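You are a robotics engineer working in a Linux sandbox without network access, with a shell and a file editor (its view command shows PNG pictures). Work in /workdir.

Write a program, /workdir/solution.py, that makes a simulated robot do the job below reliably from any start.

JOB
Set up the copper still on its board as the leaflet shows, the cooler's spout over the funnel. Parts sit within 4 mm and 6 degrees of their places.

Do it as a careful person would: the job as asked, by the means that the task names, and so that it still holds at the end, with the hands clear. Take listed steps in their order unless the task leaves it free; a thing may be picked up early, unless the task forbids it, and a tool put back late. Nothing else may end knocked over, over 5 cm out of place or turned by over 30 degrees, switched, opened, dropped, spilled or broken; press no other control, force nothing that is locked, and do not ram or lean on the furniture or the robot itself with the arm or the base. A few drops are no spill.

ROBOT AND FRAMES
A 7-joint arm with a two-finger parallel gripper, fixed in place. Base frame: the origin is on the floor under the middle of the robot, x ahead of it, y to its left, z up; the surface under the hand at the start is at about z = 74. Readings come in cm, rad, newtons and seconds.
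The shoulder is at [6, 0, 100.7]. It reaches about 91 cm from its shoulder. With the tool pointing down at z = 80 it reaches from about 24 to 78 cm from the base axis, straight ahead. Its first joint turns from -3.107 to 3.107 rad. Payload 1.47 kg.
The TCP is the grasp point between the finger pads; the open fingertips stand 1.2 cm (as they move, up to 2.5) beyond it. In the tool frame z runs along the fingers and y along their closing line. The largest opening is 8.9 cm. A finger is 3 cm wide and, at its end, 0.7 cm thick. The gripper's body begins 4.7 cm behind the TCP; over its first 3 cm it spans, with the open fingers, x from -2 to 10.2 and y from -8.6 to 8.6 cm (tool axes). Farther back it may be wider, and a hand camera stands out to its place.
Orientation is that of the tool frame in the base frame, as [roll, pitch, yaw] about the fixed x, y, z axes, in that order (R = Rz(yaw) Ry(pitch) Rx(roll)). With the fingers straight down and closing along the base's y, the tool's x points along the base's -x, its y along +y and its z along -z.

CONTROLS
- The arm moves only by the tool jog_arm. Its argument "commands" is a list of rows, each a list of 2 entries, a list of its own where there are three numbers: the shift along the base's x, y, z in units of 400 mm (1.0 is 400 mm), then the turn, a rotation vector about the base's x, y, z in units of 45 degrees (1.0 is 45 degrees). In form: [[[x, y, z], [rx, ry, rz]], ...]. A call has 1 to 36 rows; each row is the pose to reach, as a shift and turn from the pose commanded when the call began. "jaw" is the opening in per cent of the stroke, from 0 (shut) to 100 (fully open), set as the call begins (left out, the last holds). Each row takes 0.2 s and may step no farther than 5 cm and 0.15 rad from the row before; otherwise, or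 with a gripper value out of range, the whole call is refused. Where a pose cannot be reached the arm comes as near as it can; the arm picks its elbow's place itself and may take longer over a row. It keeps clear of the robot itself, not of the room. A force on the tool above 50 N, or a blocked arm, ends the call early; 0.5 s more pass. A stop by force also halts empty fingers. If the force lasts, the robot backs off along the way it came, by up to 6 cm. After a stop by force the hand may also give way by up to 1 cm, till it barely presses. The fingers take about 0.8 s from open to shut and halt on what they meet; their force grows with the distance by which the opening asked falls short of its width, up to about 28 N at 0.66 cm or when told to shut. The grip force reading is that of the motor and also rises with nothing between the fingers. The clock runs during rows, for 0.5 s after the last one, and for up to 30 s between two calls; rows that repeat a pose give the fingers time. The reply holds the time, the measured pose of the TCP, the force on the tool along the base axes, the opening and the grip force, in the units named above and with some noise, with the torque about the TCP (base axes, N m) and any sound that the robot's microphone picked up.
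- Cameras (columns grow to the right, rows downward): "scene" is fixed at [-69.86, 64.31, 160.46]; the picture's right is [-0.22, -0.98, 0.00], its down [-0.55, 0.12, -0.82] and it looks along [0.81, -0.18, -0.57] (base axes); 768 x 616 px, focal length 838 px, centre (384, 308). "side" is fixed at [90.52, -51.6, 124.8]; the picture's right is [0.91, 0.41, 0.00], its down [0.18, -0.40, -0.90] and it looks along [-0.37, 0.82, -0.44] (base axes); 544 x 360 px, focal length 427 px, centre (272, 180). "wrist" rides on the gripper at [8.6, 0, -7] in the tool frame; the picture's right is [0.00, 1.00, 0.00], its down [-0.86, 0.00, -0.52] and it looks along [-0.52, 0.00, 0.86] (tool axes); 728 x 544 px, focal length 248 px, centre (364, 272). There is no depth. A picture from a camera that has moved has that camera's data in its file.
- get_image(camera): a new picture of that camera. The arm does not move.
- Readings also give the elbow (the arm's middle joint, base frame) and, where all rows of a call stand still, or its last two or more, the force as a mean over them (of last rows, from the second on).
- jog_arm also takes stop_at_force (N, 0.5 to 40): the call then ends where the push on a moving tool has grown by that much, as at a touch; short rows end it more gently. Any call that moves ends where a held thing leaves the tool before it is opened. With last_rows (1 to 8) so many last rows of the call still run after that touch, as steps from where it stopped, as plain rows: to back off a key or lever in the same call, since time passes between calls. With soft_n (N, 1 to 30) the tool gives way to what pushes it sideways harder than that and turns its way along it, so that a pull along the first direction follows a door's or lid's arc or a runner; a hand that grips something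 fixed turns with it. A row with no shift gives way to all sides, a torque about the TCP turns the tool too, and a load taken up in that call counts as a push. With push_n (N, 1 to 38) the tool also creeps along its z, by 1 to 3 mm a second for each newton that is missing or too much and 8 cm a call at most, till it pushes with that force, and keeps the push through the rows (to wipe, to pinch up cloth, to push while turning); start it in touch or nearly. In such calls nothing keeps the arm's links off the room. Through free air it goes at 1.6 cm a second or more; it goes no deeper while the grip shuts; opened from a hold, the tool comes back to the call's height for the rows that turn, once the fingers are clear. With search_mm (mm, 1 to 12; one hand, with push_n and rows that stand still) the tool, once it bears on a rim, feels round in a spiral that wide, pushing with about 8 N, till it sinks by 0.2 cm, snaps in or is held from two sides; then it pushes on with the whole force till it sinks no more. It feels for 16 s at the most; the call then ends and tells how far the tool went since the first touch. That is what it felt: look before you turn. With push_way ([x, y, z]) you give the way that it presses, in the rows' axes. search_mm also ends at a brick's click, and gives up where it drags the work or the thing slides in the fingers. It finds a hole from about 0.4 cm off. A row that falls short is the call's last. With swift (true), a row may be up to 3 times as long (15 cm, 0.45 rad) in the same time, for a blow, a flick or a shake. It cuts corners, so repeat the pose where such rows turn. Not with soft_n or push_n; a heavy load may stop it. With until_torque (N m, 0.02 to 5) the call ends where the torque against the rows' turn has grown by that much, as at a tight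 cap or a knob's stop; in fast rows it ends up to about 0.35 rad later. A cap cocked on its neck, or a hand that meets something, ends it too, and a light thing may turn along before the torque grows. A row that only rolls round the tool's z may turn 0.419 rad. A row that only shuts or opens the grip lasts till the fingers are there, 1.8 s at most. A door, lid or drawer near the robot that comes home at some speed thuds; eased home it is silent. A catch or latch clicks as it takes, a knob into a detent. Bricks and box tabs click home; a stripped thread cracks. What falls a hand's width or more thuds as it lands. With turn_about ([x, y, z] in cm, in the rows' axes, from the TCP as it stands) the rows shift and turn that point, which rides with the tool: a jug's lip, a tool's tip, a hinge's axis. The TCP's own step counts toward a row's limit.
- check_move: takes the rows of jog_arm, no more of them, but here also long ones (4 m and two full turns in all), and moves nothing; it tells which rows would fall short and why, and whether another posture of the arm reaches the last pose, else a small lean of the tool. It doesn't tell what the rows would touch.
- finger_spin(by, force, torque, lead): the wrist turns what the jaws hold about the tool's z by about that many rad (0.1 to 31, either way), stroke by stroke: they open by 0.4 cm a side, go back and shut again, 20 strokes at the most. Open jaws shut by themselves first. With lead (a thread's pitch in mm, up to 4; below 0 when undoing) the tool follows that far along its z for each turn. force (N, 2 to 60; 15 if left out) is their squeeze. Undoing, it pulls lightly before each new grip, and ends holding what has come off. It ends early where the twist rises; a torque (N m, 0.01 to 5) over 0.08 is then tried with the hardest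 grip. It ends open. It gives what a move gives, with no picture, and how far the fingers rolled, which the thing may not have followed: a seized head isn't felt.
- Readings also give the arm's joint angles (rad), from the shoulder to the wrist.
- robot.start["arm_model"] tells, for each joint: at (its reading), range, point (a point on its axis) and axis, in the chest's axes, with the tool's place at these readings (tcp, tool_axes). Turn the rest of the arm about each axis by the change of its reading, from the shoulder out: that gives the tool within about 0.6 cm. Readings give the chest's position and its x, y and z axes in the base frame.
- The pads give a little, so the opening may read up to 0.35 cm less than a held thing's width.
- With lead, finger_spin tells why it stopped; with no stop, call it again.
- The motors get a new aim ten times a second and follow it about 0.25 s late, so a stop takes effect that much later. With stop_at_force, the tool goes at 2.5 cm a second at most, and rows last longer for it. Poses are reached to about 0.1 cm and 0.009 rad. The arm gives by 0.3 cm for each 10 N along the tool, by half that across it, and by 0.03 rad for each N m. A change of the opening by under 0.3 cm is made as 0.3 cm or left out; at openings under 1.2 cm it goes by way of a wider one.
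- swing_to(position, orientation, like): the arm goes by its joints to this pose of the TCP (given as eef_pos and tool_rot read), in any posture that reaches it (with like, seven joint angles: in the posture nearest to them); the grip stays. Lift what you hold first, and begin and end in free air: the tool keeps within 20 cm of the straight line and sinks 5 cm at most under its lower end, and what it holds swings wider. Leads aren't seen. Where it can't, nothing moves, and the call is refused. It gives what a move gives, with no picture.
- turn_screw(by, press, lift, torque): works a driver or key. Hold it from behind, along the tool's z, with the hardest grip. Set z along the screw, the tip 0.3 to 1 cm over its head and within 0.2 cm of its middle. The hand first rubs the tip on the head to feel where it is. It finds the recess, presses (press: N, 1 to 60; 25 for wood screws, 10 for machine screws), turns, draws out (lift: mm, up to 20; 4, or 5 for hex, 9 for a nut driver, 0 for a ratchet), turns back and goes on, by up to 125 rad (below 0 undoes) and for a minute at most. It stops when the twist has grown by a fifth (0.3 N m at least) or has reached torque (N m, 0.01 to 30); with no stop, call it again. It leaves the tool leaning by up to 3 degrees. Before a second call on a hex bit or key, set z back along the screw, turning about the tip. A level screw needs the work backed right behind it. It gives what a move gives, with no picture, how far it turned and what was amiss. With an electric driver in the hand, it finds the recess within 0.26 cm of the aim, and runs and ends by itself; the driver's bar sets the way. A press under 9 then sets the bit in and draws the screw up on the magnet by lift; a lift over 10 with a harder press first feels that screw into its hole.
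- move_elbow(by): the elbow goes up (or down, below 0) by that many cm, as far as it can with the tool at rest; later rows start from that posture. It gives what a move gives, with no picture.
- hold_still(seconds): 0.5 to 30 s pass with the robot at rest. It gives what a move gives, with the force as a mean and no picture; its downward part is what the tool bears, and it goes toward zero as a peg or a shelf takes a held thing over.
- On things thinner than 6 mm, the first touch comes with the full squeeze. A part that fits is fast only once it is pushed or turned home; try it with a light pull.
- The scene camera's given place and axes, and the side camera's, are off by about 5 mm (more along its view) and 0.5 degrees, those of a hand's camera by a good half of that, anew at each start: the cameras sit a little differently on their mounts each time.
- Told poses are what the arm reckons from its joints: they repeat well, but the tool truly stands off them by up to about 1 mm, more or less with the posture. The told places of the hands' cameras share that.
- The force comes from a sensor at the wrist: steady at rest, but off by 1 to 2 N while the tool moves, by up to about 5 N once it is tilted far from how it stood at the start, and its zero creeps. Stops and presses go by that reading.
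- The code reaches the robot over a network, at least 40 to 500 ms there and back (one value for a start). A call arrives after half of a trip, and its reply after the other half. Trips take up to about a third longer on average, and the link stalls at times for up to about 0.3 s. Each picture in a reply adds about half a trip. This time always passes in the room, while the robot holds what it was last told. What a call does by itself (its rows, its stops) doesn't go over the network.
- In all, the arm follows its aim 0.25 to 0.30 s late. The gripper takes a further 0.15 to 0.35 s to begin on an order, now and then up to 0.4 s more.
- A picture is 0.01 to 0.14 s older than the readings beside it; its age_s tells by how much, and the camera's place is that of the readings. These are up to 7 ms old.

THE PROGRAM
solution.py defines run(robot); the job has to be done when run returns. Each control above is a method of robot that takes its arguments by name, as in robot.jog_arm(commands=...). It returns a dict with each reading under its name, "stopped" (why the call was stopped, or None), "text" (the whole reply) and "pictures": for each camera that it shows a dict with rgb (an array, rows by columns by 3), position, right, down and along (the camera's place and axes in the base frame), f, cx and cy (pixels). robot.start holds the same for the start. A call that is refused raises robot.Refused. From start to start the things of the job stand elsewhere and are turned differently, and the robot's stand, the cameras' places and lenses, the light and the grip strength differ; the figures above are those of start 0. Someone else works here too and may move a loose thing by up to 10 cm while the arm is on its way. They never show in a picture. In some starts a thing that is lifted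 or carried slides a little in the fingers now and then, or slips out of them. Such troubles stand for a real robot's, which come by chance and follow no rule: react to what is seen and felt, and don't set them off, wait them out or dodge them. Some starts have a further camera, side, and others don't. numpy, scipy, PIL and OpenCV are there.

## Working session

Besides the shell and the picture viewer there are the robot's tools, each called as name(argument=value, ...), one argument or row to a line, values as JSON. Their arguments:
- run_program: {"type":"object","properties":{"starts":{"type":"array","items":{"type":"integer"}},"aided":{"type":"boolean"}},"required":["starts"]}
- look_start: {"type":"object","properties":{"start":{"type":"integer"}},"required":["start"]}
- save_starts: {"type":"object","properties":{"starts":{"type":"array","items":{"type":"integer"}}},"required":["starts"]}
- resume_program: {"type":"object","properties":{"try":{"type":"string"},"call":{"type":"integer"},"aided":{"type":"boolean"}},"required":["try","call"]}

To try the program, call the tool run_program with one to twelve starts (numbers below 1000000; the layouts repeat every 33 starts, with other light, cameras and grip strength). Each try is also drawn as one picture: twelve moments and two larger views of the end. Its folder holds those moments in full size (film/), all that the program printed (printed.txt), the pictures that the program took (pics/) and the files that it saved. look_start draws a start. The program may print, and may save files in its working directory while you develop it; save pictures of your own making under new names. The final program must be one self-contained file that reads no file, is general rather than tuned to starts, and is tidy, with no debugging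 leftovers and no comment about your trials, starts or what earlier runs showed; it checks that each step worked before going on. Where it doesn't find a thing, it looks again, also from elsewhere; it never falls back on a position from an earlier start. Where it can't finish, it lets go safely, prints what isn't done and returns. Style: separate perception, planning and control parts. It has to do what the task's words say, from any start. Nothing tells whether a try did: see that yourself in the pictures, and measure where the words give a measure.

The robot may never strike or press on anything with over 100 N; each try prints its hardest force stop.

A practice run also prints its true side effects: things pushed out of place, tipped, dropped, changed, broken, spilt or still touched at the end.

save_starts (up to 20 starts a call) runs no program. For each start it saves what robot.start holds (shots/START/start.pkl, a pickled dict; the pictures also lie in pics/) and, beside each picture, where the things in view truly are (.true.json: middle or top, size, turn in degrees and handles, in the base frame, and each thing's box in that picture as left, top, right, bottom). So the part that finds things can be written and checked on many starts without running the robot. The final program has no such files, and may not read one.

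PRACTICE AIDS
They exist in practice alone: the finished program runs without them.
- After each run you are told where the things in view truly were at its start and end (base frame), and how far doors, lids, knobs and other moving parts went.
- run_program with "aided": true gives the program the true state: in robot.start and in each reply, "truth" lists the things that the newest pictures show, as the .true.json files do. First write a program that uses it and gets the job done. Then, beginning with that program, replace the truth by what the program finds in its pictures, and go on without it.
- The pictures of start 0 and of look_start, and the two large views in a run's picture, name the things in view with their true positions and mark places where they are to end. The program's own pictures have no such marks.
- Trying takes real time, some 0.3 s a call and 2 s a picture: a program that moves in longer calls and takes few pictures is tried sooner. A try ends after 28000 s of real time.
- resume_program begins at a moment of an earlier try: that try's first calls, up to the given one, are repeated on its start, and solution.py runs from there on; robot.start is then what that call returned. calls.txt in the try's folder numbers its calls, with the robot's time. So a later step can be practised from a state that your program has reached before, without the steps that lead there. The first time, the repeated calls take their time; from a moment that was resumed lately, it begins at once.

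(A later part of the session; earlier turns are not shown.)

```bash
cd /workdir; cat src/a_head.py src/b_shapes.py src/c_hand.py
```

```text
"""Sets up the copper still on its board, in the order of the leaflet.

Lengths are in cm and angles in rad. A pose is a 4 x 4 matrix; a part's own frame has its
origin in the middle of its foot and z along its axis. The file has five sections: geometry,
the parts, perception, planning and control.
"""
from contextlib import suppress
from copy import copy
from dataclasses import dataclass, replace
from functools import cached_property

import cv2
import numpy as np
from scipy.ndimage import maximum_filter
from scipy.spatial.transform import Rotation

# ======================================================================================
# Geometry
# ======================================================================================

UP = np.array([0.0, 0.0, 1.0])
BENCH = 74.0


def rot_x(a):
    c, s = np.cos(a), np.sin(a)
    return np.array([[1, 0, 0], [0, c, -s], [0, s, c]])


def rot_y(a):
    c, s = np.cos(a), np.sin(a)
    return np.array([[c, 0, s], [0, 1, 0], [-s, 0, c]])


def rot_z(a):
    c, s = np.cos(a), np.sin(a)
    return np.array([[c, -s, 0], [s, c, 0], [0, 0, 1]])


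def rot_of(vector):
    return cv2.Rodrigues(np.asarray(vector, float))[0]


def vector_of(rotation):
    return Rotation.from_matrix(rotation).as_rotvec()


def pose(place=(0, 0, 0), rotation=None):
    result = np.eye(4)
    result[:3, 3] = place
    if rotation is not None:
        result[:3, :3] = rotation
    return result


def poses(places, rotations):
    result = np.tile(np.eye(4), (len(places), 1, 1))
    result[:, :3, 3], result[:, :3, :3] = places, rotations
    return result


def inverse(frame):
    back = frame[:3, :3].T
    return pose(-back @ frame[:3, 3], back)


def apply(frame, points):
    return np.asarray(points, float) @ frame[:3, :3].T + frame[:3, 3]


def apply_each(frames, points):
    """The same points in each of many frames."""
    return points @ frames[..., :3, :3].swapaxes(-1, -2) + frames[..., None, :3, 3]


def shifted(frames, by):
    result = np.array(frames) + np.zeros(np.shape(by)[:-1] + (1, 1))
    result[..., :3, 3] += by
    return result


def turned(frame, rotation, pivot):
    """The frame after a turn about a point, both given in the outer frame."""
    return pose(pivot + rotation @ (frame[:3, 3] - pivot), rotation @ frame[:3, :3])


def unit(vectors):
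    return vectors / np.maximum(np.linalg.norm(vectors, axis=-1, keepdims=True), 1e-9)


def wrap(angle, period=2 * np.pi):
    return (angle + period / 2) % period - period / 2


def heading(vector):
    return float(np.arctan2(vector[1], vector[0]))


def yaw_of(frame):
    return heading(frame[:3, 0])


def lean_of(frame):
    return float(np.arccos(np.clip(frame[2, 2], -1, 1)))


def is_tipped(frame):
    return lean_of(frame) > 0.5


def rotation_between(a, b):
    axis = np.cross(a, b)
    return rot_of(unit(axis) * np.arctan2(np.linalg.norm(axis), a @ b))


def spread(count):
    """Evenly spaced fractions strictly between 0 and 1."""
    count = max(1, int(round(count)))
    return (np.arange(count) + 0.5) / count


def grid(*axes):
    return np.stack(np.meshgrid(*axes, indexing='ij'), -1).reshape(-1, len(axes))


def steps(reach, step):
    count = int(round(reach / step))
    return np.arange(-count, count + 1) * step


def circle(radius, height, count):
    a = 2 * np.pi * spread(count)
    return np.c_[radius * np.cos(a), radius * np.sin(a), np.full(len(a), height)]


def outline_of(places):
    return cv2.convexHull(np.float32(places[:, :2]))[:, 0]


def depth_in(outline, places):
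    """For each place, how far it lies inside a convex outline."""
    sides = unit(np.roll(outline, -1, 0) - outline)
    offsets = places[:, None, :2] - outline
    return (sides[:, 0] * offsets[..., 1] - sides[:, 1] * offsets[..., 0]).min(1)


def along_outline(outline, spacing):
    corners = np.array(outline, float)
    return np.vstack([np.linspace(a, b, int(np.ceil(np.linalg.norm(b - a) / spacing)), endpoint=False)
                      for a, b in zip(corners, np.roll(corners, -1, 0))])


class Lathe:
    """A turned solid. Its profile runs up the outside and back down the inside.

    A profile point is (radius, height, colour of the face that follows[, 'edge']).
    """

    CELL = 0.02

    def __init__(self, profile, at=(0, 0, 0), outlined=True):
        self.rz = np.array([p[:2] for p in profile], float)
        self.colours = [p[2] for p in profile]
        self.creases = [p[:2] for p in profile if len(p) > 3]
        self.at = np.array(at, float)
        self.outlined = outlined
        self.steps = np.roll(self.rz, -1, 0) - self.rz
        self.normals = unit(self.steps[:, ::-1] * [1, -1])
        raster = np.zeros((self.rz.max(0)[::-1] / self.CELL).astype(int) + 4, np.uint8)
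        cv2.fillPoly(raster, [np.round((self.rz / self.CELL + [0, 1]) * 16).astype(np.int32)], 1, shift=4)
        outside, inside = (cv2.distanceTransform(r, cv2.DIST_L2, cv2.DIST_MASK_PRECISE) for r in (1 - raster, raster))
        self.raster = (outside - np.maximum(inside - 1, 0)) * self.CELL

    def distance(self, points):
        p = points - self.at
        col = (np.hypot(p[..., 0], p[..., 1]) / self.CELL + 0.5).astype(int)
        row = (p[..., 2] / self.CELL + 1.5).astype(int)
        rows, cols = self.raster.shape
        near_row, near_col = np.clip(row, 0, rows - 1), np.minimum(col, cols - 1)
        within = self.raster[near_row, near_col]
        return np.where(within < 0, within, np.hypot(within, self.CELL * np.hypot(row - near_row, col - near_col)))

    def edges(self, eye, spacing):
        points, tangents = [np.zeros((0, 3))], [np.zeros((0, 3))]
        for radius, height in self.creases:
            ring = circle(radius, height, max(8, 2 * np.pi * radius / spacing))
            points.append(ring)
            tangents.append(np.c_[-ring[:, 1], ring[:, 0], 0 * ring[:, 0]] / radius)
        if self.outlined:
            p, t = self._contour(eye - self.at, spacing)
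            points.append(p)
            tangents.append(t)
        return np.vstack(points) + self.at, np.vstack(tangents)

    def _contour(self, eye, spacing):
        """Where the line of sight grazes the rounded outside."""
        top = int(np.argmax(self.rz[:, 1]))
        faces = [i for i in range(top) if self.steps[i, 1] > 0.05]
        normals = self.normals[faces]
        ends = []
        for k, i in enumerate(faces):
            pair = []
            for j in (k - 1, k + 1):
                smooth = 0 <= j < len(faces) and abs(faces[j] - i) == 1 and normals[j] @ normals[k] > 0.85
                pair.append(unit(normals[j] + normals[k]) if smooth else normals[k])
            ends.append(pair)
        share = np.linspace(0, 1, 25)[None, :, None]
        ends = np.array(ends)
        normal = ends[:, :1] * (1 - share) + ends[:, 1:] * share
        r, z = np.moveaxis(self.rz[faces][:, None] + self.steps[faces][:, None] * share, -1, 0)
        cosine = (normal[..., 0] * r - normal[..., 1] * (eye[2] - z)) / (
            normal[..., 0] * max(np.hypot(eye[0], eye[1]), 1e-3))
        grazed = np.abs(cosine) < 1
        points, tangents = [], []
        for side in (-1, 1):
            a = heading(eye) + side * np.arccos(np.clip(cosine, -1, 1))
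            curve = np.stack([r * np.cos(a), r * np.sin(a), z], -1)
            length = np.linalg.norm(np.diff(curve, axis=1), axis=-1) * (grazed[:, 1:] & grazed[:, :-1])
            count = np.floor(np.cumsum(length) / spacing + 0.5)
            chosen = (np.diff(count, prepend=0) > 0).reshape(length.shape)
            outward = np.stack([normal[..., 0] * np.cos(a), normal[..., 0] * np.sin(a), normal[..., 1]], -1)
            points.append(curve[:, 1:][chosen])
            tangents.append(unit(np.cross(outward[:, 1:][chosen], points[-1] - eye)))
        return np.vstack(points), np.vstack(tangents)

    def skin(self, spacing):
        for start, step, normal, colour in zip(self.rz, self.steps, self.normals, self.colours):
            if colour:
                for share in spread(np.linalg.norm(step) / spacing):
                    radius, height = start + share * step
                    ring = circle(radius, height, max(3, 2 * np.pi * radius / spacing))
                    yield ring + self.at, ring * [1, 1, 0] / radius * normal[0] + UP * normal[1], colour


class Tube:
    """A round tube along a line of points."""

    def __init__(self, line, radius, colour):
        self.line, self.radius, self.colour = np.array(line, float), radius, colour

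    def distance(self, points):
        nearest = np.full(points.shape[:-1], np.inf)
        for start, step in zip(self.line, np.diff(self.line, axis=0)):
            share = np.clip((points - start) @ step / (step @ step), 0, 1)
            nearest = np.minimum(nearest, np.linalg.norm(points - start - share[..., None] * step, axis=-1))
        return nearest - self.radius

    def _axis(self, spacing):
        steps = np.diff(self.line, axis=0)
        run = np.r_[0, np.cumsum(np.linalg.norm(steps, axis=1))]
        at = spread(run[-1] / spacing) * run[-1]
        index = np.searchsorted(run, at) - 1
        along = unit(steps)[index]
        return self.line[index] + along * (at - run[index])[:, None], along

    def edges(self, eye, spacing):
        axis, along = self._axis(spacing)
        side = self.radius * unit(np.cross(along, axis - eye))
        return np.vstack([axis + side, axis - side]), np.vstack([along, along])

    def skin(self, spacing):
        axis, along = self._axis(spacing)
        first = unit(np.cross(along, [0.01, 1, 0.01]))
        for normal in (first, -first, np.cross(along, first), -np.cross(along, first)):
            yield axis + self.radius * normal, normal, self.colour


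class Block:
    """A box, given by two opposite corners and a turn about the origin.

    `edged` names the edges that show in a picture: 'all', 'top' or 'upright'.
    """

    def __init__(self, low, high, colour, edged='all', rotation=np.eye(3)):
        self.low, self.size = np.array(low, float), np.subtract(high, low)
        self.colour, self.edged, self.rotation = colour, edged, rotation

    def distance(self, points):
        beyond = np.abs(points @ self.rotation - self.low - self.size / 2) - self.size / 2
        return np.linalg.norm(np.maximum(beyond, 0), axis=-1) + np.minimum(beyond.max(-1), 0)

    def _point(self, shares):
        return (self.low + self.size * shares) @ self.rotation.T

    def edges(self, eye, spacing):
        points, tangents = [], []
        for axis in {'all': (0, 1, 2), 'top': (0, 1), 'upright': (2,)}[self.edged]:
            share = spread(self.size[axis] / spacing)
            for corner in ((0, 1), (1, 1)) if self.edged == 'top' else ((0, 0), (0, 1), (1, 0), (1, 1)):
                points.append(self._point(np.insert(np.tile(np.array(corner, float), (len(share), 1)), axis, share, 1)))
                tangents.append(np.tile(self.rotation[:, axis], (len(share), 1)))
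        return np.vstack(points), np.vstack(tangents)

    def skin(self, spacing):
        for axis in range(3):
            flat = grid(*[spread(self.size[k] / spacing) for k in range(3) if k != axis])
            for side in (0, 1):
                normal = self.rotation[:, axis] * (2 * side - 1)
                yield self._point(np.insert(flat, axis, side, 1)), np.tile(normal, (len(flat), 1)), self.colour


class Shape:
    """The solids of one thing, and what an eye sees of them."""

    def __init__(self, *solids):
        self.solids = solids
        self._skins = {}
        points = self.skin(0.5)[0]
        self.middle = (points.min(0) + points.max(0)) / 2
        self.size = float(np.linalg.norm(points - self.middle, axis=1).max()) + 0.2
        self.grain = max(float(np.sqrt(len(points) / 1600)), 0.24)

    def skin(self, spacing):
        """Points spread over the surface, with their normals and colour names."""
        if spacing not in self._skins:
            patches = [patch for solid in self.solids for patch in solid.skin(spacing)]
            self._skins[spacing] = (np.vstack([p[0] for p in patches]), np.vstack([p[1] for p in patches]),
                                    np.concatenate([[p[2]] * len(p[0]) for p in patches]))
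        return self._skins[spacing]

    def distance(self, points):
        return np.min([solid.distance(points) for solid in self.solids], axis=0)

    @cached_property
    def body_and_limbs(self):
        """The round solids and the others, as two shapes."""
        return [Shape(*[solid for solid in self.solids if isinstance(solid, Lathe) == kind]) for kind in (True, False)]

    def marks(self, frames):
        """Numbers that differ between two poses by about as far as the shape's points do."""
        return np.concatenate([apply_each(frames, self.middle[None])[..., 0, :],
                               0.6 * self.size * frames[..., :3, 0], 0.4 * self.size * frames[..., :3, 2]], axis=-1)

    def hides(self, points, eye, step=0.12):
        """For each point, whether the shape lies between it and the eye."""
        sight = unit(eye - points)
        closest = ((self.middle - points) * sight).sum(1)
        miss = np.linalg.norm(points + closest[:, None] * sight - self.middle, axis=1)
        near = np.flatnonzero((miss < self.size) & (closest > -self.size))
        hidden = np.zeros(len(points), bool)
        if len(near):
            first = np.maximum(closest[near] - self.size, 0.1)
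            run = first[:, None] + np.arange(0, 2 * self.size, max(step, self.size / 60))
            probes = points[near, None] + run[..., None] * sight[near, None]
            hidden[near] = (self.distance(probes) < -0.015).any(1)
        return hidden

    def outline(self, eye, spacing):
        """The visible edge points and their tangents."""
        found = [solid.edges(eye, spacing) for solid in self.solids]
        points, tangents = np.vstack([f[0] for f in found]), np.vstack([f[1] for f in found])
        seen = ~self.hides(points, eye)
        return points[seen], tangents[seen]

    def faces(self, eye, spacing):
        """The visible skin points and their colour names."""
        points, normals, colours = self.skin(spacing)
        facing = (normals * unit(eye - points)).sum(1)
        chosen = np.flatnonzero(facing > 0.1 + 0.9 * (np.arange(len(points)) * 0.618 % 1) ** 2)
        chosen = chosen[~self.hides(points[chosen], eye, 0.2)]
        return points[chosen], colours[chosen]


# ======================================================================================
# The parts
# ======================================================================================

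E = 'edge'
LEGS = np.radians([45, 135, 225, 315])


def board_ring(along, inner, outer):
    return Lathe([(inner - 0.15, 1.6, None), (outer, 1.6, None), (outer, 2.2, 'brass', E), (inner, 2.2, None, E)],
                 at=(along, 0, 0), outlined=False)


def rack_hole(along, radius):
    return Lathe([(0, 1.5, None), (radius, 1.5, None), (radius, 1.6, None, E), (0, 1.6, None)], at=(along, 0, 0), outlined=False)
< truncated lines 379-440 >
...er': Shape(Lathe([
        (0, 0, 'steel'), (0.38, 0, 'steel'), (0.38, 1.6, 'steel'), (0.75, 1.6, 'steel'), (0.75, 2.4, 'steel'),
        (1.6, 2.4, 'steel', E), (1.6, 3.5, 'steel', E), (1.42, 3.53, 'white', E), (0, 3.53, None)])),
    'cradle': Shape(Block((-8.1, -1.6, -0.4), (8.3, 1.6, 0.4), 'oak', 'top'),
                    Block((-11.4, -1.6, -0.4), (-8.1, 1.6, 7.0), 'oak'),
                    Block((8.3, -1.6, -0.4), (11.5, 1.6, 1.2), 'oak', 'top')),
    'rack': Shape(Block((-7.5, -2, 0), (7.5, 2, 1.6), 'oak', 'top'), rack_hole(-5, 0.7), rack_hole(0, 0.42), rack_hole(5, 0.9)),
    'leaflet': Shape(Block((-21.1, 0, -0.2), (21.1, 30.0, 0.1), 'paper', 'top', rot_x(np.radians(60.5)))),
}

# Mean and spread of log(red / green), log(blue / green) and log(brightness), less those of the bench.
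COLOURS = {
    'bench': ((0.0, 0.0, -0.1), (0.035, 0.035, 0.3)),
    'beech': ((0.25, -0.45, 0.38), (0.07, 0.08, 0.35)),
    'brass': ((0.25, -0.65, -0.4), (0.13, 0.28, 0.55)),
    'deep brass': ((0.5, -1.25, -1.05), (0.1, 0.27, 0.35)),
    'glinting brass': ((0.04, -0.22, 0.78), (0.05, 0.1, 0.22)),
    'clay': ((0.49, -0.37, 0.15), (0.07, 0.08, 0.3)),
    'copper': ((0.54, -0.45, -0.7), (0.2, 0.27, 0.55)),
    'cotton': ((0.08, -0.16, 0.35), (0.045, 0.08, 0.3)),
    'glass': ((-0.07, 0.1, -0.4), (0.08, 0.08, 0.35)),
    'iron': ((0.04, -0.01, -0.8), (0.05, 0.05, 0.28)),
    'lavender': ((0.13, 0.29, 0.0), (0.06, 0.1, 0.45)),
    'lining': ((0.28, -0.17, -0.95), (0.17, 0.14, 0.45)),
    'oak': ((0.4, -0.38, -0.15), (0.06, 0.09, 0.38)),
    'paper': ((0.04, -0.07, 0.7), (0.07, 0.09, 0.3)),
    'steel': ((0.0, 0.0, -0.3), (0.06, 0.06, 0.6)),
    'white': ((0.03, -0.05, 0.62), (0.06, 0.08, 0.35)),
    'wood': ((0.43, -0.37, -0.5), (0.07, 0.11, 0.3)),
}

SPINS = 24
PLACE_TOLERANCE = 0.4
TURN_TOLERANCE = np.radians(4.5)


@dataclass
class Grip:
    """Where a part is held: the pads, `width` apart, bear along the line `band` between them.

    `fold` tells how many turns about its axis leave the part the same, `spins` at how many it can
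    be taken, from `phase` on, and `rolls` how the hand may lean sideways. A band off the axis means
    that the fingers pinch a wall. With `deeper`, they go on by up to that much, until they touch.
    """
    width: float
    band: tuple
    fold: int = SPINS
    spins: int = SPINS
    phase: float = 0.0
    rolls: tuple = (0,)
    roll_axis: tuple = (1, 0, 0)
    deeper: float = 0.0

    @property
    def pinch(self):
        return self.band[0][1] != 0


def across(radius, low, high):
    return Grip(2 * radius, ((0, 0, low), (0, 0, high)))


@dataclass(eq=False)
class Step:
    """One step of the leaflet: `part` is lowered by `entry` into its place on `base`.

    `place` is given in the board's frame. `play` is how far the part can be off its base's axis.
    `spare` is a second grip, for a part that has fallen over. A step with a `spot` sets the part
    aside there instead.
    """
    part: str
    base: str
    place: tuple
    entry: float
    grip: Grip
    play: float = 0.0
    spare: Grip = None
    spot: np.ndarray = None

    @property
    def rise(self):
        """How high over its place the part is lined up."""
        return self.entry + 2.0

    @property
    def bases(self):
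        return () if self.spot is not None else (self.base, 'coil') if self.part == 'pipe' else (self.base,)

    def aside(self, spot):
        return replace(self, entry=1.5, spot=spot)


STILL, COOLER, RECEIVER = -12.5, 7.0, 15.7
STEPS = [
    Step('burner', 'board', (STILL, 0, 1.6), 0.6, across(2.5, 0.3, 2.5)),
    Step('wick', 'burner', (STILL, 0, 4.4), 1.4, across(1.1, 1.4, 2.4)),
    Step('stand', 'board', (STILL, 0, 1.6), 6.3, Grip(1.9, ((0, 4.65, 7.2), (0, 4.65, 7.8)), fold=4, spins=4, phase=LEGS[0], rolls=(-0.045,))),
    Step('dish', 'stand', (STILL, 0, 8.8), 0.6, Grip(1.15, ((0, 5.1, 0.88), (0, 5.62, 1.9)), rolls=(-0.47,), deeper=0.5)),
    Step('pot', 'dish', (STILL, 0, 9.8), 1.0, across(2.95, 7.1, 8.4), play=0.2),
    Step('column', 'pot', (STILL, 0, 17.0), 1.1, across(2.9, 1.2, 5.8)),
    Step('basket', 'column', (STILL, 0, 18.6), 4.2, across(0.7, 4.6, 5.8)),
    Step('helmet', 'column', (STILL, 0, 21.6), 3.0, across(1.15, 5.9, 7.4)),
    Step('flask', 'board', (RECEIVER, 0, 1.6), 0.6, across(1.2, 4.3, 5.6)),
    Step('funnel', 'flask', (RECEIVER, 0, 5.7), 1.5, across(2.2, 3.0, 3.8), spare=across(0.82, 0, 1.5)),
    Step('pedestal', 'board', (COOLER, 0, 1.6), 0.6, across(4.0, 8.1, 9.2)),
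    Step('bucket', 'pedestal', (COOLER, 0, 10.2), 0.6, Grip(0.7, ((0, 4.2, 6.0), (0, 4.4, 8.6)), fold=1, rolls=(-0.08,))),
    Step('coil', 'bucket', (COOLER, 0, 11.3), 7.6, across(1.15, 9.7, 11.6)),
    Step('pipe', 'helmet', ((STILL + COOLER) / 2, 0, 21.7), 1.2,
         Grip(1.2, ((-2.6, 0, 10.4), (1.4, 0, 9.53)), fold=1, spins=1,
              rolls=tuple(np.radians([0, 15, -15, 30, -30, 45, -45])), roll_axis=(0.977, 0, -0.213)),
         spare=Grip(1.2, ((0, -9.75, 2.2), (0, -9.73, 4.5)), fold=1, spins=1, phase=np.pi / 2)),
    Step('thermometer', 'pipe', (STILL, 0, 30.75), 1.6, across(1.6, 2.4, 3.5), spare=across(0.38, 0, 1.6)),
]
STEP_OF = {step.part: step for step in STEPS}


def has_yaw(name):
    return name not in STEP_OF or STEP_OF[name].grip.fold < SPINS


def rests_of(name):
    """The poses in which a part can lie on a level top when it is not upright."""
    points = SHAPES[name].skin(0.25)[0]
    leans = np.radians(np.arange(-180 * has_yaw(name), 182, 2))
    ups = np.c_[0 * leans, np.sin(leans), np.cos(leans)]
    heights = -(points @ ups.T).min(0)
    found = []
    for shift in (0, -0.4, 0.4):
        weight_height = heights + ups @ (points.mean(0) + shift * UP)
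        for index in np.flatnonzero(maximum_filter(-weight_height, 9, mode='mirror') == -weight_height):
            if all(abs(wrap(leans[index] - other)) > 0.2 for other in [0, *leans[found]]):
                found.append(index)
    return [pose(heights[index] * UP, rot_x(leans[index])) for index in found]


def on_side(name):
    """The pose of a part that is laid down with its axis level."""
    return pose(-SHAPES[name].skin(0.25)[0][:, 1].min() * UP, rot_x(np.pi / 2))


def seat_of(step, things):
    """Where a part has to go, given where the things under it truly are."""
    if step.spot is not None:
        return step.spot
    seat = things['board'] @ pose(step.place)
    if step.part == 'pipe':
        head, foot = apply(things['helmet'], [0, 0, 7.4]), apply(things['coil'], [0, 0, 11.6])
        return pose(np.r_[(head + foot)[:2] / 2, seat[2, 3]], rot_z(heading(foot - head)))
    if step.base != 'board':
        socket = apply(things[step.base], np.subtract(step.place, STEP_OF[step.base].place))
        off = (socket - seat[:3, 3])[:2]
        seat[:2, 3] += unit(off) * max(0.0, np.linalg.norm(off) - step.play)
    return seat


def misfit(step, things):
    """How far a part is from its place, as a share of what is allowed."""
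    if any(name not in things for name in (step.part, 'board', *step.bases)):
        return np.inf
    error = inverse(seat_of(step, things)) @ things[step.part]
    turn = abs(yaw_of(error)) if step.grip.fold == 1 else 0.0
    return max(np.linalg.norm(error[:3, 3]) / PLACE_TOLERANCE, max(lean_of(error), turn) / TURN_TOLERANCE)


def has_seat(step, things):
    """Whether all that bears a part is about in its place."""
    return 'board' in things and all(base == 'board' or misfit(STEP_OF[base], things) < 3 for base in step.bases)


def steps_left(things, lenient=()):
    """The steps whose parts are not in place, or rest on parts that are not."""
    left = []
    for step in STEPS:
        if misfit(step, things) > 1 + (step.part in lenient) or any(other.part in step.bases for other in left):
            left.append(step)
    return left


# ======================================================================================
# The robot
# ======================================================================================

FULL_OPENING = 8.88
PAD_HALF_WIDTH = 1.5
PAD_LENGTH = 3.6
CAMERA_PLACE = np.array([8.6, 0.0, -7.0])
CAMERA_SIGHT = np.array([-0.516, 0.0, 0.857])
DOWN = np.diag([1.0, -1.0, -1.0])

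SHOULDER = np.array([6.0, 0.0, 100.7])
LINKS = np.array([[0, 0, 0], [0, 0, 0], [0, 0, 29.3], [5.25, 0, 0], [-7.75, 0, 34.25], [0, 0, 0], [-7.6, 0, 9.7]])
FLANGE_TO_TCP = 15.0
JOINT_LOW = np.array([-2.95, -1.9, -2.9, 0.56, -2.9, -1.55, -2.95])
JOINT_HIGH = np.array([2.95, 1.95, 2.9, 3.1, 2.9, 3.0, 2.95])
MOST_TWIST = np.array([1.4, 2.0])
MAST = np.array([-10.0, 17.0])
MAST_RADIUS = 2.3


def fingertip(opening):
    """How far beyond the TCP the fingers end; they swing on links as they close."""
    return float(np.sqrt(5.5 ** 2 - (opening / 2 - 0.9) ** 2) - 3.0)


def prism(half_width, outline):
    """The corners of a plate whose outline is given in the tool's y and z."""
    return np.array([(x, y, z) for x in (-half_width, half_width) for y, z in outline])


def finger_outlines(opening):
    """One finger and its links, as seen along the tool's x."""
    y, z = opening / 2, fingertip(opening)
    return ([(y, z), (y + 0.7, z), (y + 1.25, z - PAD_LENGTH), (y, z - PAD_LENGTH)],
            [(y - 0.1, z - PAD_LENGTH), (y + 1.7, z - 3.7), (y + 4.2, z - 6.6), (y + 4.2, z - 8.0),
             (4.0, -9.5), (1.0, -7.0), (max(y - 1.2, 0), z - 4.8)])


def finger_solids(opening):
    """Both fingers and their links, each solid as a set of corners."""
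    return [prism(PAD_HALF_WIDTH, outline) * [1, side, 1] for side in (-1, 1) for outline in finger_outlines(opening)]


def finger_points(opening, links=True):
    """Points on the fingers' surface, in the tool frame."""
    finger, link = finger_outlines(opening)
    points = [(x, y, z) for x in (-1.5, -0.5, 0.5, 1.5) for y, z in along_outline(finger, 0.95)]
    if links:
        points += [(x, y, z) for x in (-1.5, 0, 1.5) for y, z in along_outline(link, 1.6)]
    return np.vstack([points, np.multiply(points, [1, -1, 1])])


def box_points(low, high, spacing=1.6):
    points = grid(*[np.linspace(a, b, int(np.ceil((b - a) / spacing)) + 1) for a, b in zip(low, high)])
    return points[(np.isclose(points, low) | np.isclose(points, high)).any(1)]


BODY_POINTS = np.vstack([box_points((-2.6, -5.1, -10), (2.6, 5.1, -4.7), 1.8), box_points((-5.7, -2, -12), (-3, 2, -8), 2.0),
                         box_points((7.5, -1.5, -10), (10.9, 1.5, -5.8), 1.7), box_points((4, -1.5, -13), (8, 1.5, -10), 3.0)])


def forward(joints):
    """For rows of joint angles: the tool's pose, and a point on and the axis of each joint."""
    rotation = np.tile(np.eye(3), (len(joints), 1, 1))
    place = np.tile(SHOULDER, (len(joints), 1))
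    points, axes = [], []
    for index, link in enumerate(LINKS):
        place = place + rotation @ link
        a, b, about = (2, 0, 1) if index % 2 else (0, 1, 2)
        cos, sin = np.cos(joints[:, index, None]), np.sin(joints[:, index, None])
        first, second = rotation[:, :, a].copy(), rotation[:, :, b].copy()
        rotation[:, :, a], rotation[:, :, b] = cos * first + sin * second, cos * second - sin * first
        points.append(place)
        axes.append(rotation[:, :, about].copy())
    tools = poses(place + FLANGE_TO_TCP * rotation[:, :, 2], rotation * [-1, -1, 1])
    return tools, np.stack(points, 1), np.stack(axes, 1)


def arm_spheres(joints):
    """Spheres that enclose the arm behind the gripper: their middles for each row, and their radii."""
    _, points, axes = forward(joints)
    elbow, wrist, flange = points[:, 3], points[:, 5], points[:, 6]
    spheres = [(flange + along * axes[:, 6], 4.6) for along in (3, -1, -5, -9)]
    spheres += [(wrist + aside * axes[:, 5], 5.2) for aside in (-4.5, 0, 4.5)]
    spheres += [(wrist - back * axes[:, 4] + aside * axes[:, 5], 5.0) for back in (6, 12) for aside in (-3, 3)]
    spheres += [(wrist - back * axes[:, 4], 5.2) for back in (17, 22, 27)]
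    spheres += [(elbow + aside * axes[:, 3], 7.2) for aside in (-5.5, 0)]
    spheres += [((elbow + wrist - 27 * axes[:, 4]) / 2, 7.0), ((elbow + 2 * points[:, 2] + SHOULDER) / 4, 7.5)]
    return np.stack([s[0] for s in spheres], 1), np.array([s[1] for s in spheres])


def solve_joints(tools, joints, rounds, ease=np.ones(7)):
    """Moves rows of joint angles toward the tool poses by least squares; also tells which got there."""
    low, high = np.minimum(JOINT_LOW, joints), np.maximum(JOINT_HIGH, joints)
    for remaining in range(rounds, -1, -1):
        now, points, axes = forward(joints)
        turn = vector_of(tools[:, :3, :3] @ now[:, :3, :3].swapaxes(1, 2))
        error = np.c_[(tools[:, :3, 3] - now[:, :3, 3]) / 30, turn]
        reached = np.linalg.norm(error, axis=1) < 0.003
        if reached.all() or not remaining:
            return joints, reached
        motion = np.concatenate([np.cross(axes, now[:, None, :3, 3] - points) / 30, axes], 2) * ease[:, None]
        step = (motion @ np.linalg.solve(motion.swapaxes(1, 2) @ motion + 0.002 * np.eye(6), error[..., None]))[..., 0] * ease
        joints = np.clip(joints + step / np.maximum(1, np.abs(step).max(1, keepdims=True) / 0.4), low, high)


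def usual_joints(tools):
    """Joint angles for the tool poses with the elbow up; also tells which poses are in reach."""
    offset = tools[:, :3, 3] - 12 * tools[:, :3, 2] - SHOULDER
    joints = np.tile([0, 0.3, 0, 1.6, 0, 1.1, 0], (len(tools), 1))
    joints[:, 0] = np.arctan2(offset[:, 1], offset[:, 0])
    rest = forward(joints)[0][:, :3, :3].swapaxes(1, 2) @ tools[:, :3, :3]
    joints[:, 6] = np.arctan2(rest[:, 1, 0] - rest[:, 0, 1], rest[:, 0, 0] + rest[:, 1, 1])
    return solve_joints(tools, np.clip(joints, JOINT_LOW, JOINT_HIGH), 24, np.array([1, 1, 0.25, 1, 1, 1, 1]))


def joints_along(tools, start):
    """The joint angles with which the arm follows a path; None where it cannot, or would twist itself up."""
    track = [np.asarray(start, float)[None]]
    limits = np.maximum(MOST_TWIST, np.abs(track[0][0, [2, 4]]) + 0.1)
    for tool in tools:
        joints, reached = solve_joints(tool[None], track[-1], 12)
        if not reached[0] or np.abs(joints - track[-1]).max() > 0.5 or (np.abs(joints[0, [2, 4]]) > limits).any():
            return None
        track.append(joints)
    return np.vstack(track[1:])


def to_polar(tool):
    """A tool pose as seen from the shoulder: bearing, distance, height, twist and two angles of lean."""
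    offset = tool[:3, 3] - SHOULDER
    attitude = rot_z(-heading(offset)) @ tool[:3, :3] @ DOWN
    lean = rotation_between(UP, attitude[:, 2])
    twist = yaw_of(lean.T @ attitude)
    return np.r_[heading(offset), np.hypot(*offset[:2]), tool[2, 3], twist, (rot_z(-twist) @ vector_of(lean))[:2]]


def from_polar(polar):
    bearing, distance, height, twist, *lean = polar
    place = np.r_[SHOULDER[:2] + distance * np.array([np.cos(bearing), np.sin(bearing)]), height]
    return pose(place, rot_z(bearing + twist) @ rot_of([*lean, 0]) @ DOWN)
```

```bash
cd /workdir; sed -n 14,82p src/b_shapes.py
```

```text
def rack_hole(along, radius):
    return Lathe([(0, 1.5, None), (radius, 1.5, None), (radius, 1.6, None, E), (0, 1.6, None)], at=(along, 0, 0), outlined=False)


SHAPES = {
    'board': Shape(Block((-20, -7.5, 0), (20, 7.5, 1.55), 'wood', 'top'),
                   board_ring(-12.5, 5.85, 6.2), board_ring(-12.5, 2.75, 3.1),
                   board_ring(7.0, 4.2, 4.58), board_ring(15.7, 2.75, 3.1)),
    'burner': Shape(Lathe([
        (0, 0, 'brass'), (2.5, 0, 'brass', E), (2.5, 2.5, 'brass'), (2.45, 2.75, 'brass'), (2.25, 3.05, 'brass'),
        (1.7, 3.45, 'brass'), (1.2, 3.65, 'brass'), (1.2, 4.2, 'brass', E), (0.9, 4.2, None, E), (0.7, 3.8, None),
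        (0.7, 2.5, None), (0, 2.5, None)])),
    'wick': Shape(Lathe([
        (0, 0, 'brass'), (0.6, 0, 'brass', E), (0.6, 1.4, 'brass'), (1.1, 1.4, 'brass', E), (1.1, 2.4, 'brass', E),
        (0.42, 2.6, 'cotton', E), (0.44, 3.42, 'cotton', E), (0, 3.5, None)])),
    'stand': Shape(
        Lathe([(4.88, 0, None, E), (5.6, 0, 'iron', E), (5.6, 0.6, 'iron', E), (4.88, 0.6, 'iron', E)], outlined=False),
        Lathe([(4.0, 7.2, None, E), (5.6, 7.2, 'iron', E), (5.6, 7.8, 'iron', E), (4.15, 7.8, 'iron', E), (4.0, 7.6, 'iron')],
              outlined=False),
        *[Block((4.92, -0.45, 0.6), (5.5, 0.45, 7.2), 'iron', 'upright', rot_z(a)) for a in LEGS]),
    'dish': Shape(Lathe([
        (0, 0, 'clay'), (3.9, 0, 'clay'), (3.9, 0.6, 'clay'), (5.6, 0.6, 'clay'), (5.8, 0.9, 'clay'), (5.8, 2.0, 'clay', E),
        (5.37, 2.0, 'clay', E), (4.7, 1.0, 'clay', E), (0, 1.0, None)])),
    'pot': Shape(Lathe([
        (0, 0, 'copper'), (4.2, 0, 'copper'), (5.27, 1.3, 'copper'), (5.8, 2.9, 'copper'), (5.8, 3.5, 'copper'), (5.6, 4.45, 'copper'),
        (4.6, 6.0, 'copper'), (2.9, 7.1, 'copper', E), (2.9, 8.4, 'copper', E), (2.65, 8.4, 'lining', E),
        (2.55, 6.9, 'lining'), (0, 6.9, None)])),
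    'column': Shape(Lathe([
        (1.97, 0, 'copper'), (2.3, 0, 'copper', E), (2.5, 0.3, 'copper'), (2.5, 1.1, 'copper'), (2.9, 1.15, 'copper', E),
        (2.9, 5.8, 'copper', E), (2.65, 5.8, 'lining', E), (2.55, 1.65, 'lining'), (1.97, 1.65, 'lining')])),
    'basket': Shape(Lathe([
        (0, 0, 'steel'), (2.45, 0, 'steel', E), (2.45, 2.65, 'lavender', E), (0.3, 2.65, 'steel'), (0.3, 4.55, 'steel'),
        (0.7, 4.6, 'steel', E), (0.7, 5.8, 'steel', E), (0.5, 6.0, 'steel', E), (0, 6.0, None)])),
    'helmet': Shape(Lathe([
        (0, 0, 'copper'), (2.35, 0, 'copper', E), (2.5, 0.3, 'copper'), (2.5, 1.1, 'copper'), (2.88, 1.1, 'copper'),
        (2.88, 1.65, 'copper'), (3.42, 2.5, 'copper'), (3.6, 3.25, 'copper'), (3.37, 4.1, 'copper'), (2.55, 5.05, 'copper'),
        (1.15, 5.9, 'copper', E), (1.15, 7.4, 'copper', E), (0.9, 7.4, 'lining', E), (0.72, 7.0, 'lining'),
        (0.72, 5.45, 'lining'), (0, 5.45, None)])),
    'flask': Shape(Lathe([
        (0, 0, 'glass'), (2.3, 0, 'glass'), (2.5, 0.3, 'glass'), (2.52, 0.8, 'lavender', E), (2.52, 2.2, 'glass', E),
        (2.4, 2.9, 'glass'), (1.2, 4.3, 'glass'), (1.2, 5.6, 'glass', E), (0.9, 5.6, 'glass', E), (0.9, 4.3, 'glass'),
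        (0, 4.3, None)])),
    'funnel': Shape(Lathe([
        (0.4, 0, 'white'), (0.82, 0, 'white', E), (0.82, 1.5, None), (1.2, 1.5, 'white'), (2.2, 3.0, 'white', E), (2.2, 3.8, 'white', E),
        (1.88, 3.8, 'white', E), (1.88, 3.2, 'white'), (0.45, 1.55, None)])),
    'pedestal': Shape(Lathe([
        (0, 0, 'beech'), (4.0, 0, 'beech', E), (4.0, 1.0, 'beech', E), (2.4, 1.8, 'beech'), (2.1, 2.2, 'beech'),
        (2.1, 7.0, 'beech'), (2.5, 7.4, 'beech'), (4.0, 8.1, 'beech', E), (4.0, 9.2, 'beech', E), (3.22, 9.2, 'beech', E),
        (2.92, 8.5, 'beech'), (0, 8.5, None)])),
    'bucket': Shape(
        Lathe([(0, 0, 'copper'), (2.8, 0, 'copper'), (2.8, 0.6, 'copper'), (3.96, 0.68, 'copper', E),
               (4.6, 8.6, 'copper', E), (4.28, 8.6, 'lining', E), (3.65, 1.0, 'lining'), (0, 1.0, None)]),
        Tube([(4.1, 0, 2.2), (8.2, 0, 2.15), (8.8, 0, 1.5), (8.75, 0, 0.5)], 0.35, 'brass')),
    'coil': Shape(
        Lathe([(0, 0, 'copper'), (3.55, 0, 'copper', E), (3.55, 0.4, 'copper', E), (0, 0.4, None)], outlined=False),
        Lathe([(2.25, 0.5, None), (3.0, 0.5, 'copper'), (3.0, 6.3, 'copper'), (2.25, 6.3, 'copper')], outlined=False),
        Lathe([(0, 6.3, None), (0.5, 6.3, 'copper'), (0.5, 9.2, None), (1.15, 9.7, 'brass', E), (1.15, 11.6, 'brass', E),
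               (0.9, 11.6, 'brass', E), (0.72, 11.2, None), (0.72, 9.8, None), (0, 9.8, None)])),
    'pipe': Shape(
        Tube([(-8.7, 0, 8.87), (-3.5, 0, 10.6), (4.2, 0, 8.92), (8.7, 0, 6.45), (9.73, 0, 4.5), (9.75, 0, 1.7)], 0.6, 'copper'),
        Lathe([(0, 5.8, None), (0.6, 5.8, None), (0.6, 7.0, None), (1.15, 7.0, 'brass'), (1.15, 7.3, 'brass', E), (1.0, 7.3, 'brass'), (1.0, 10.6, 'brass', E),
               (0.55, 10.6, None, E), (0.5, 9.0, None), (0, 9.0, None)], at=(-9.75, 0, 0)),
        Lathe([(0, 0, None), (0.6, 0, None), (0.6, 1.2, None), (1.15, 1.2, 'brass', E), (1.15, 1.65, 'brass', E), (0, 1.65, None)], at=(9.75, 0, 0), outlined=False)),
    'thermometer': Shape(Lathe([
        (0, 0, 'steel'), (0.38, 0, 'steel'), (0.38, 1.6, 'steel'), (0.75, 1.6, 'steel'), (0.75, 2.4, 'steel'),
        (1.6, 2.4, 'steel', E), (1.6, 3.5, 'steel', E), (1.42, 3.53, 'white', E), (0, 3.53, None)])),
    'cradle': Shape(Block((-8.1, -1.6, -0.4), (8.3, 1.6, 0.4), 'oak', 'top'),
```

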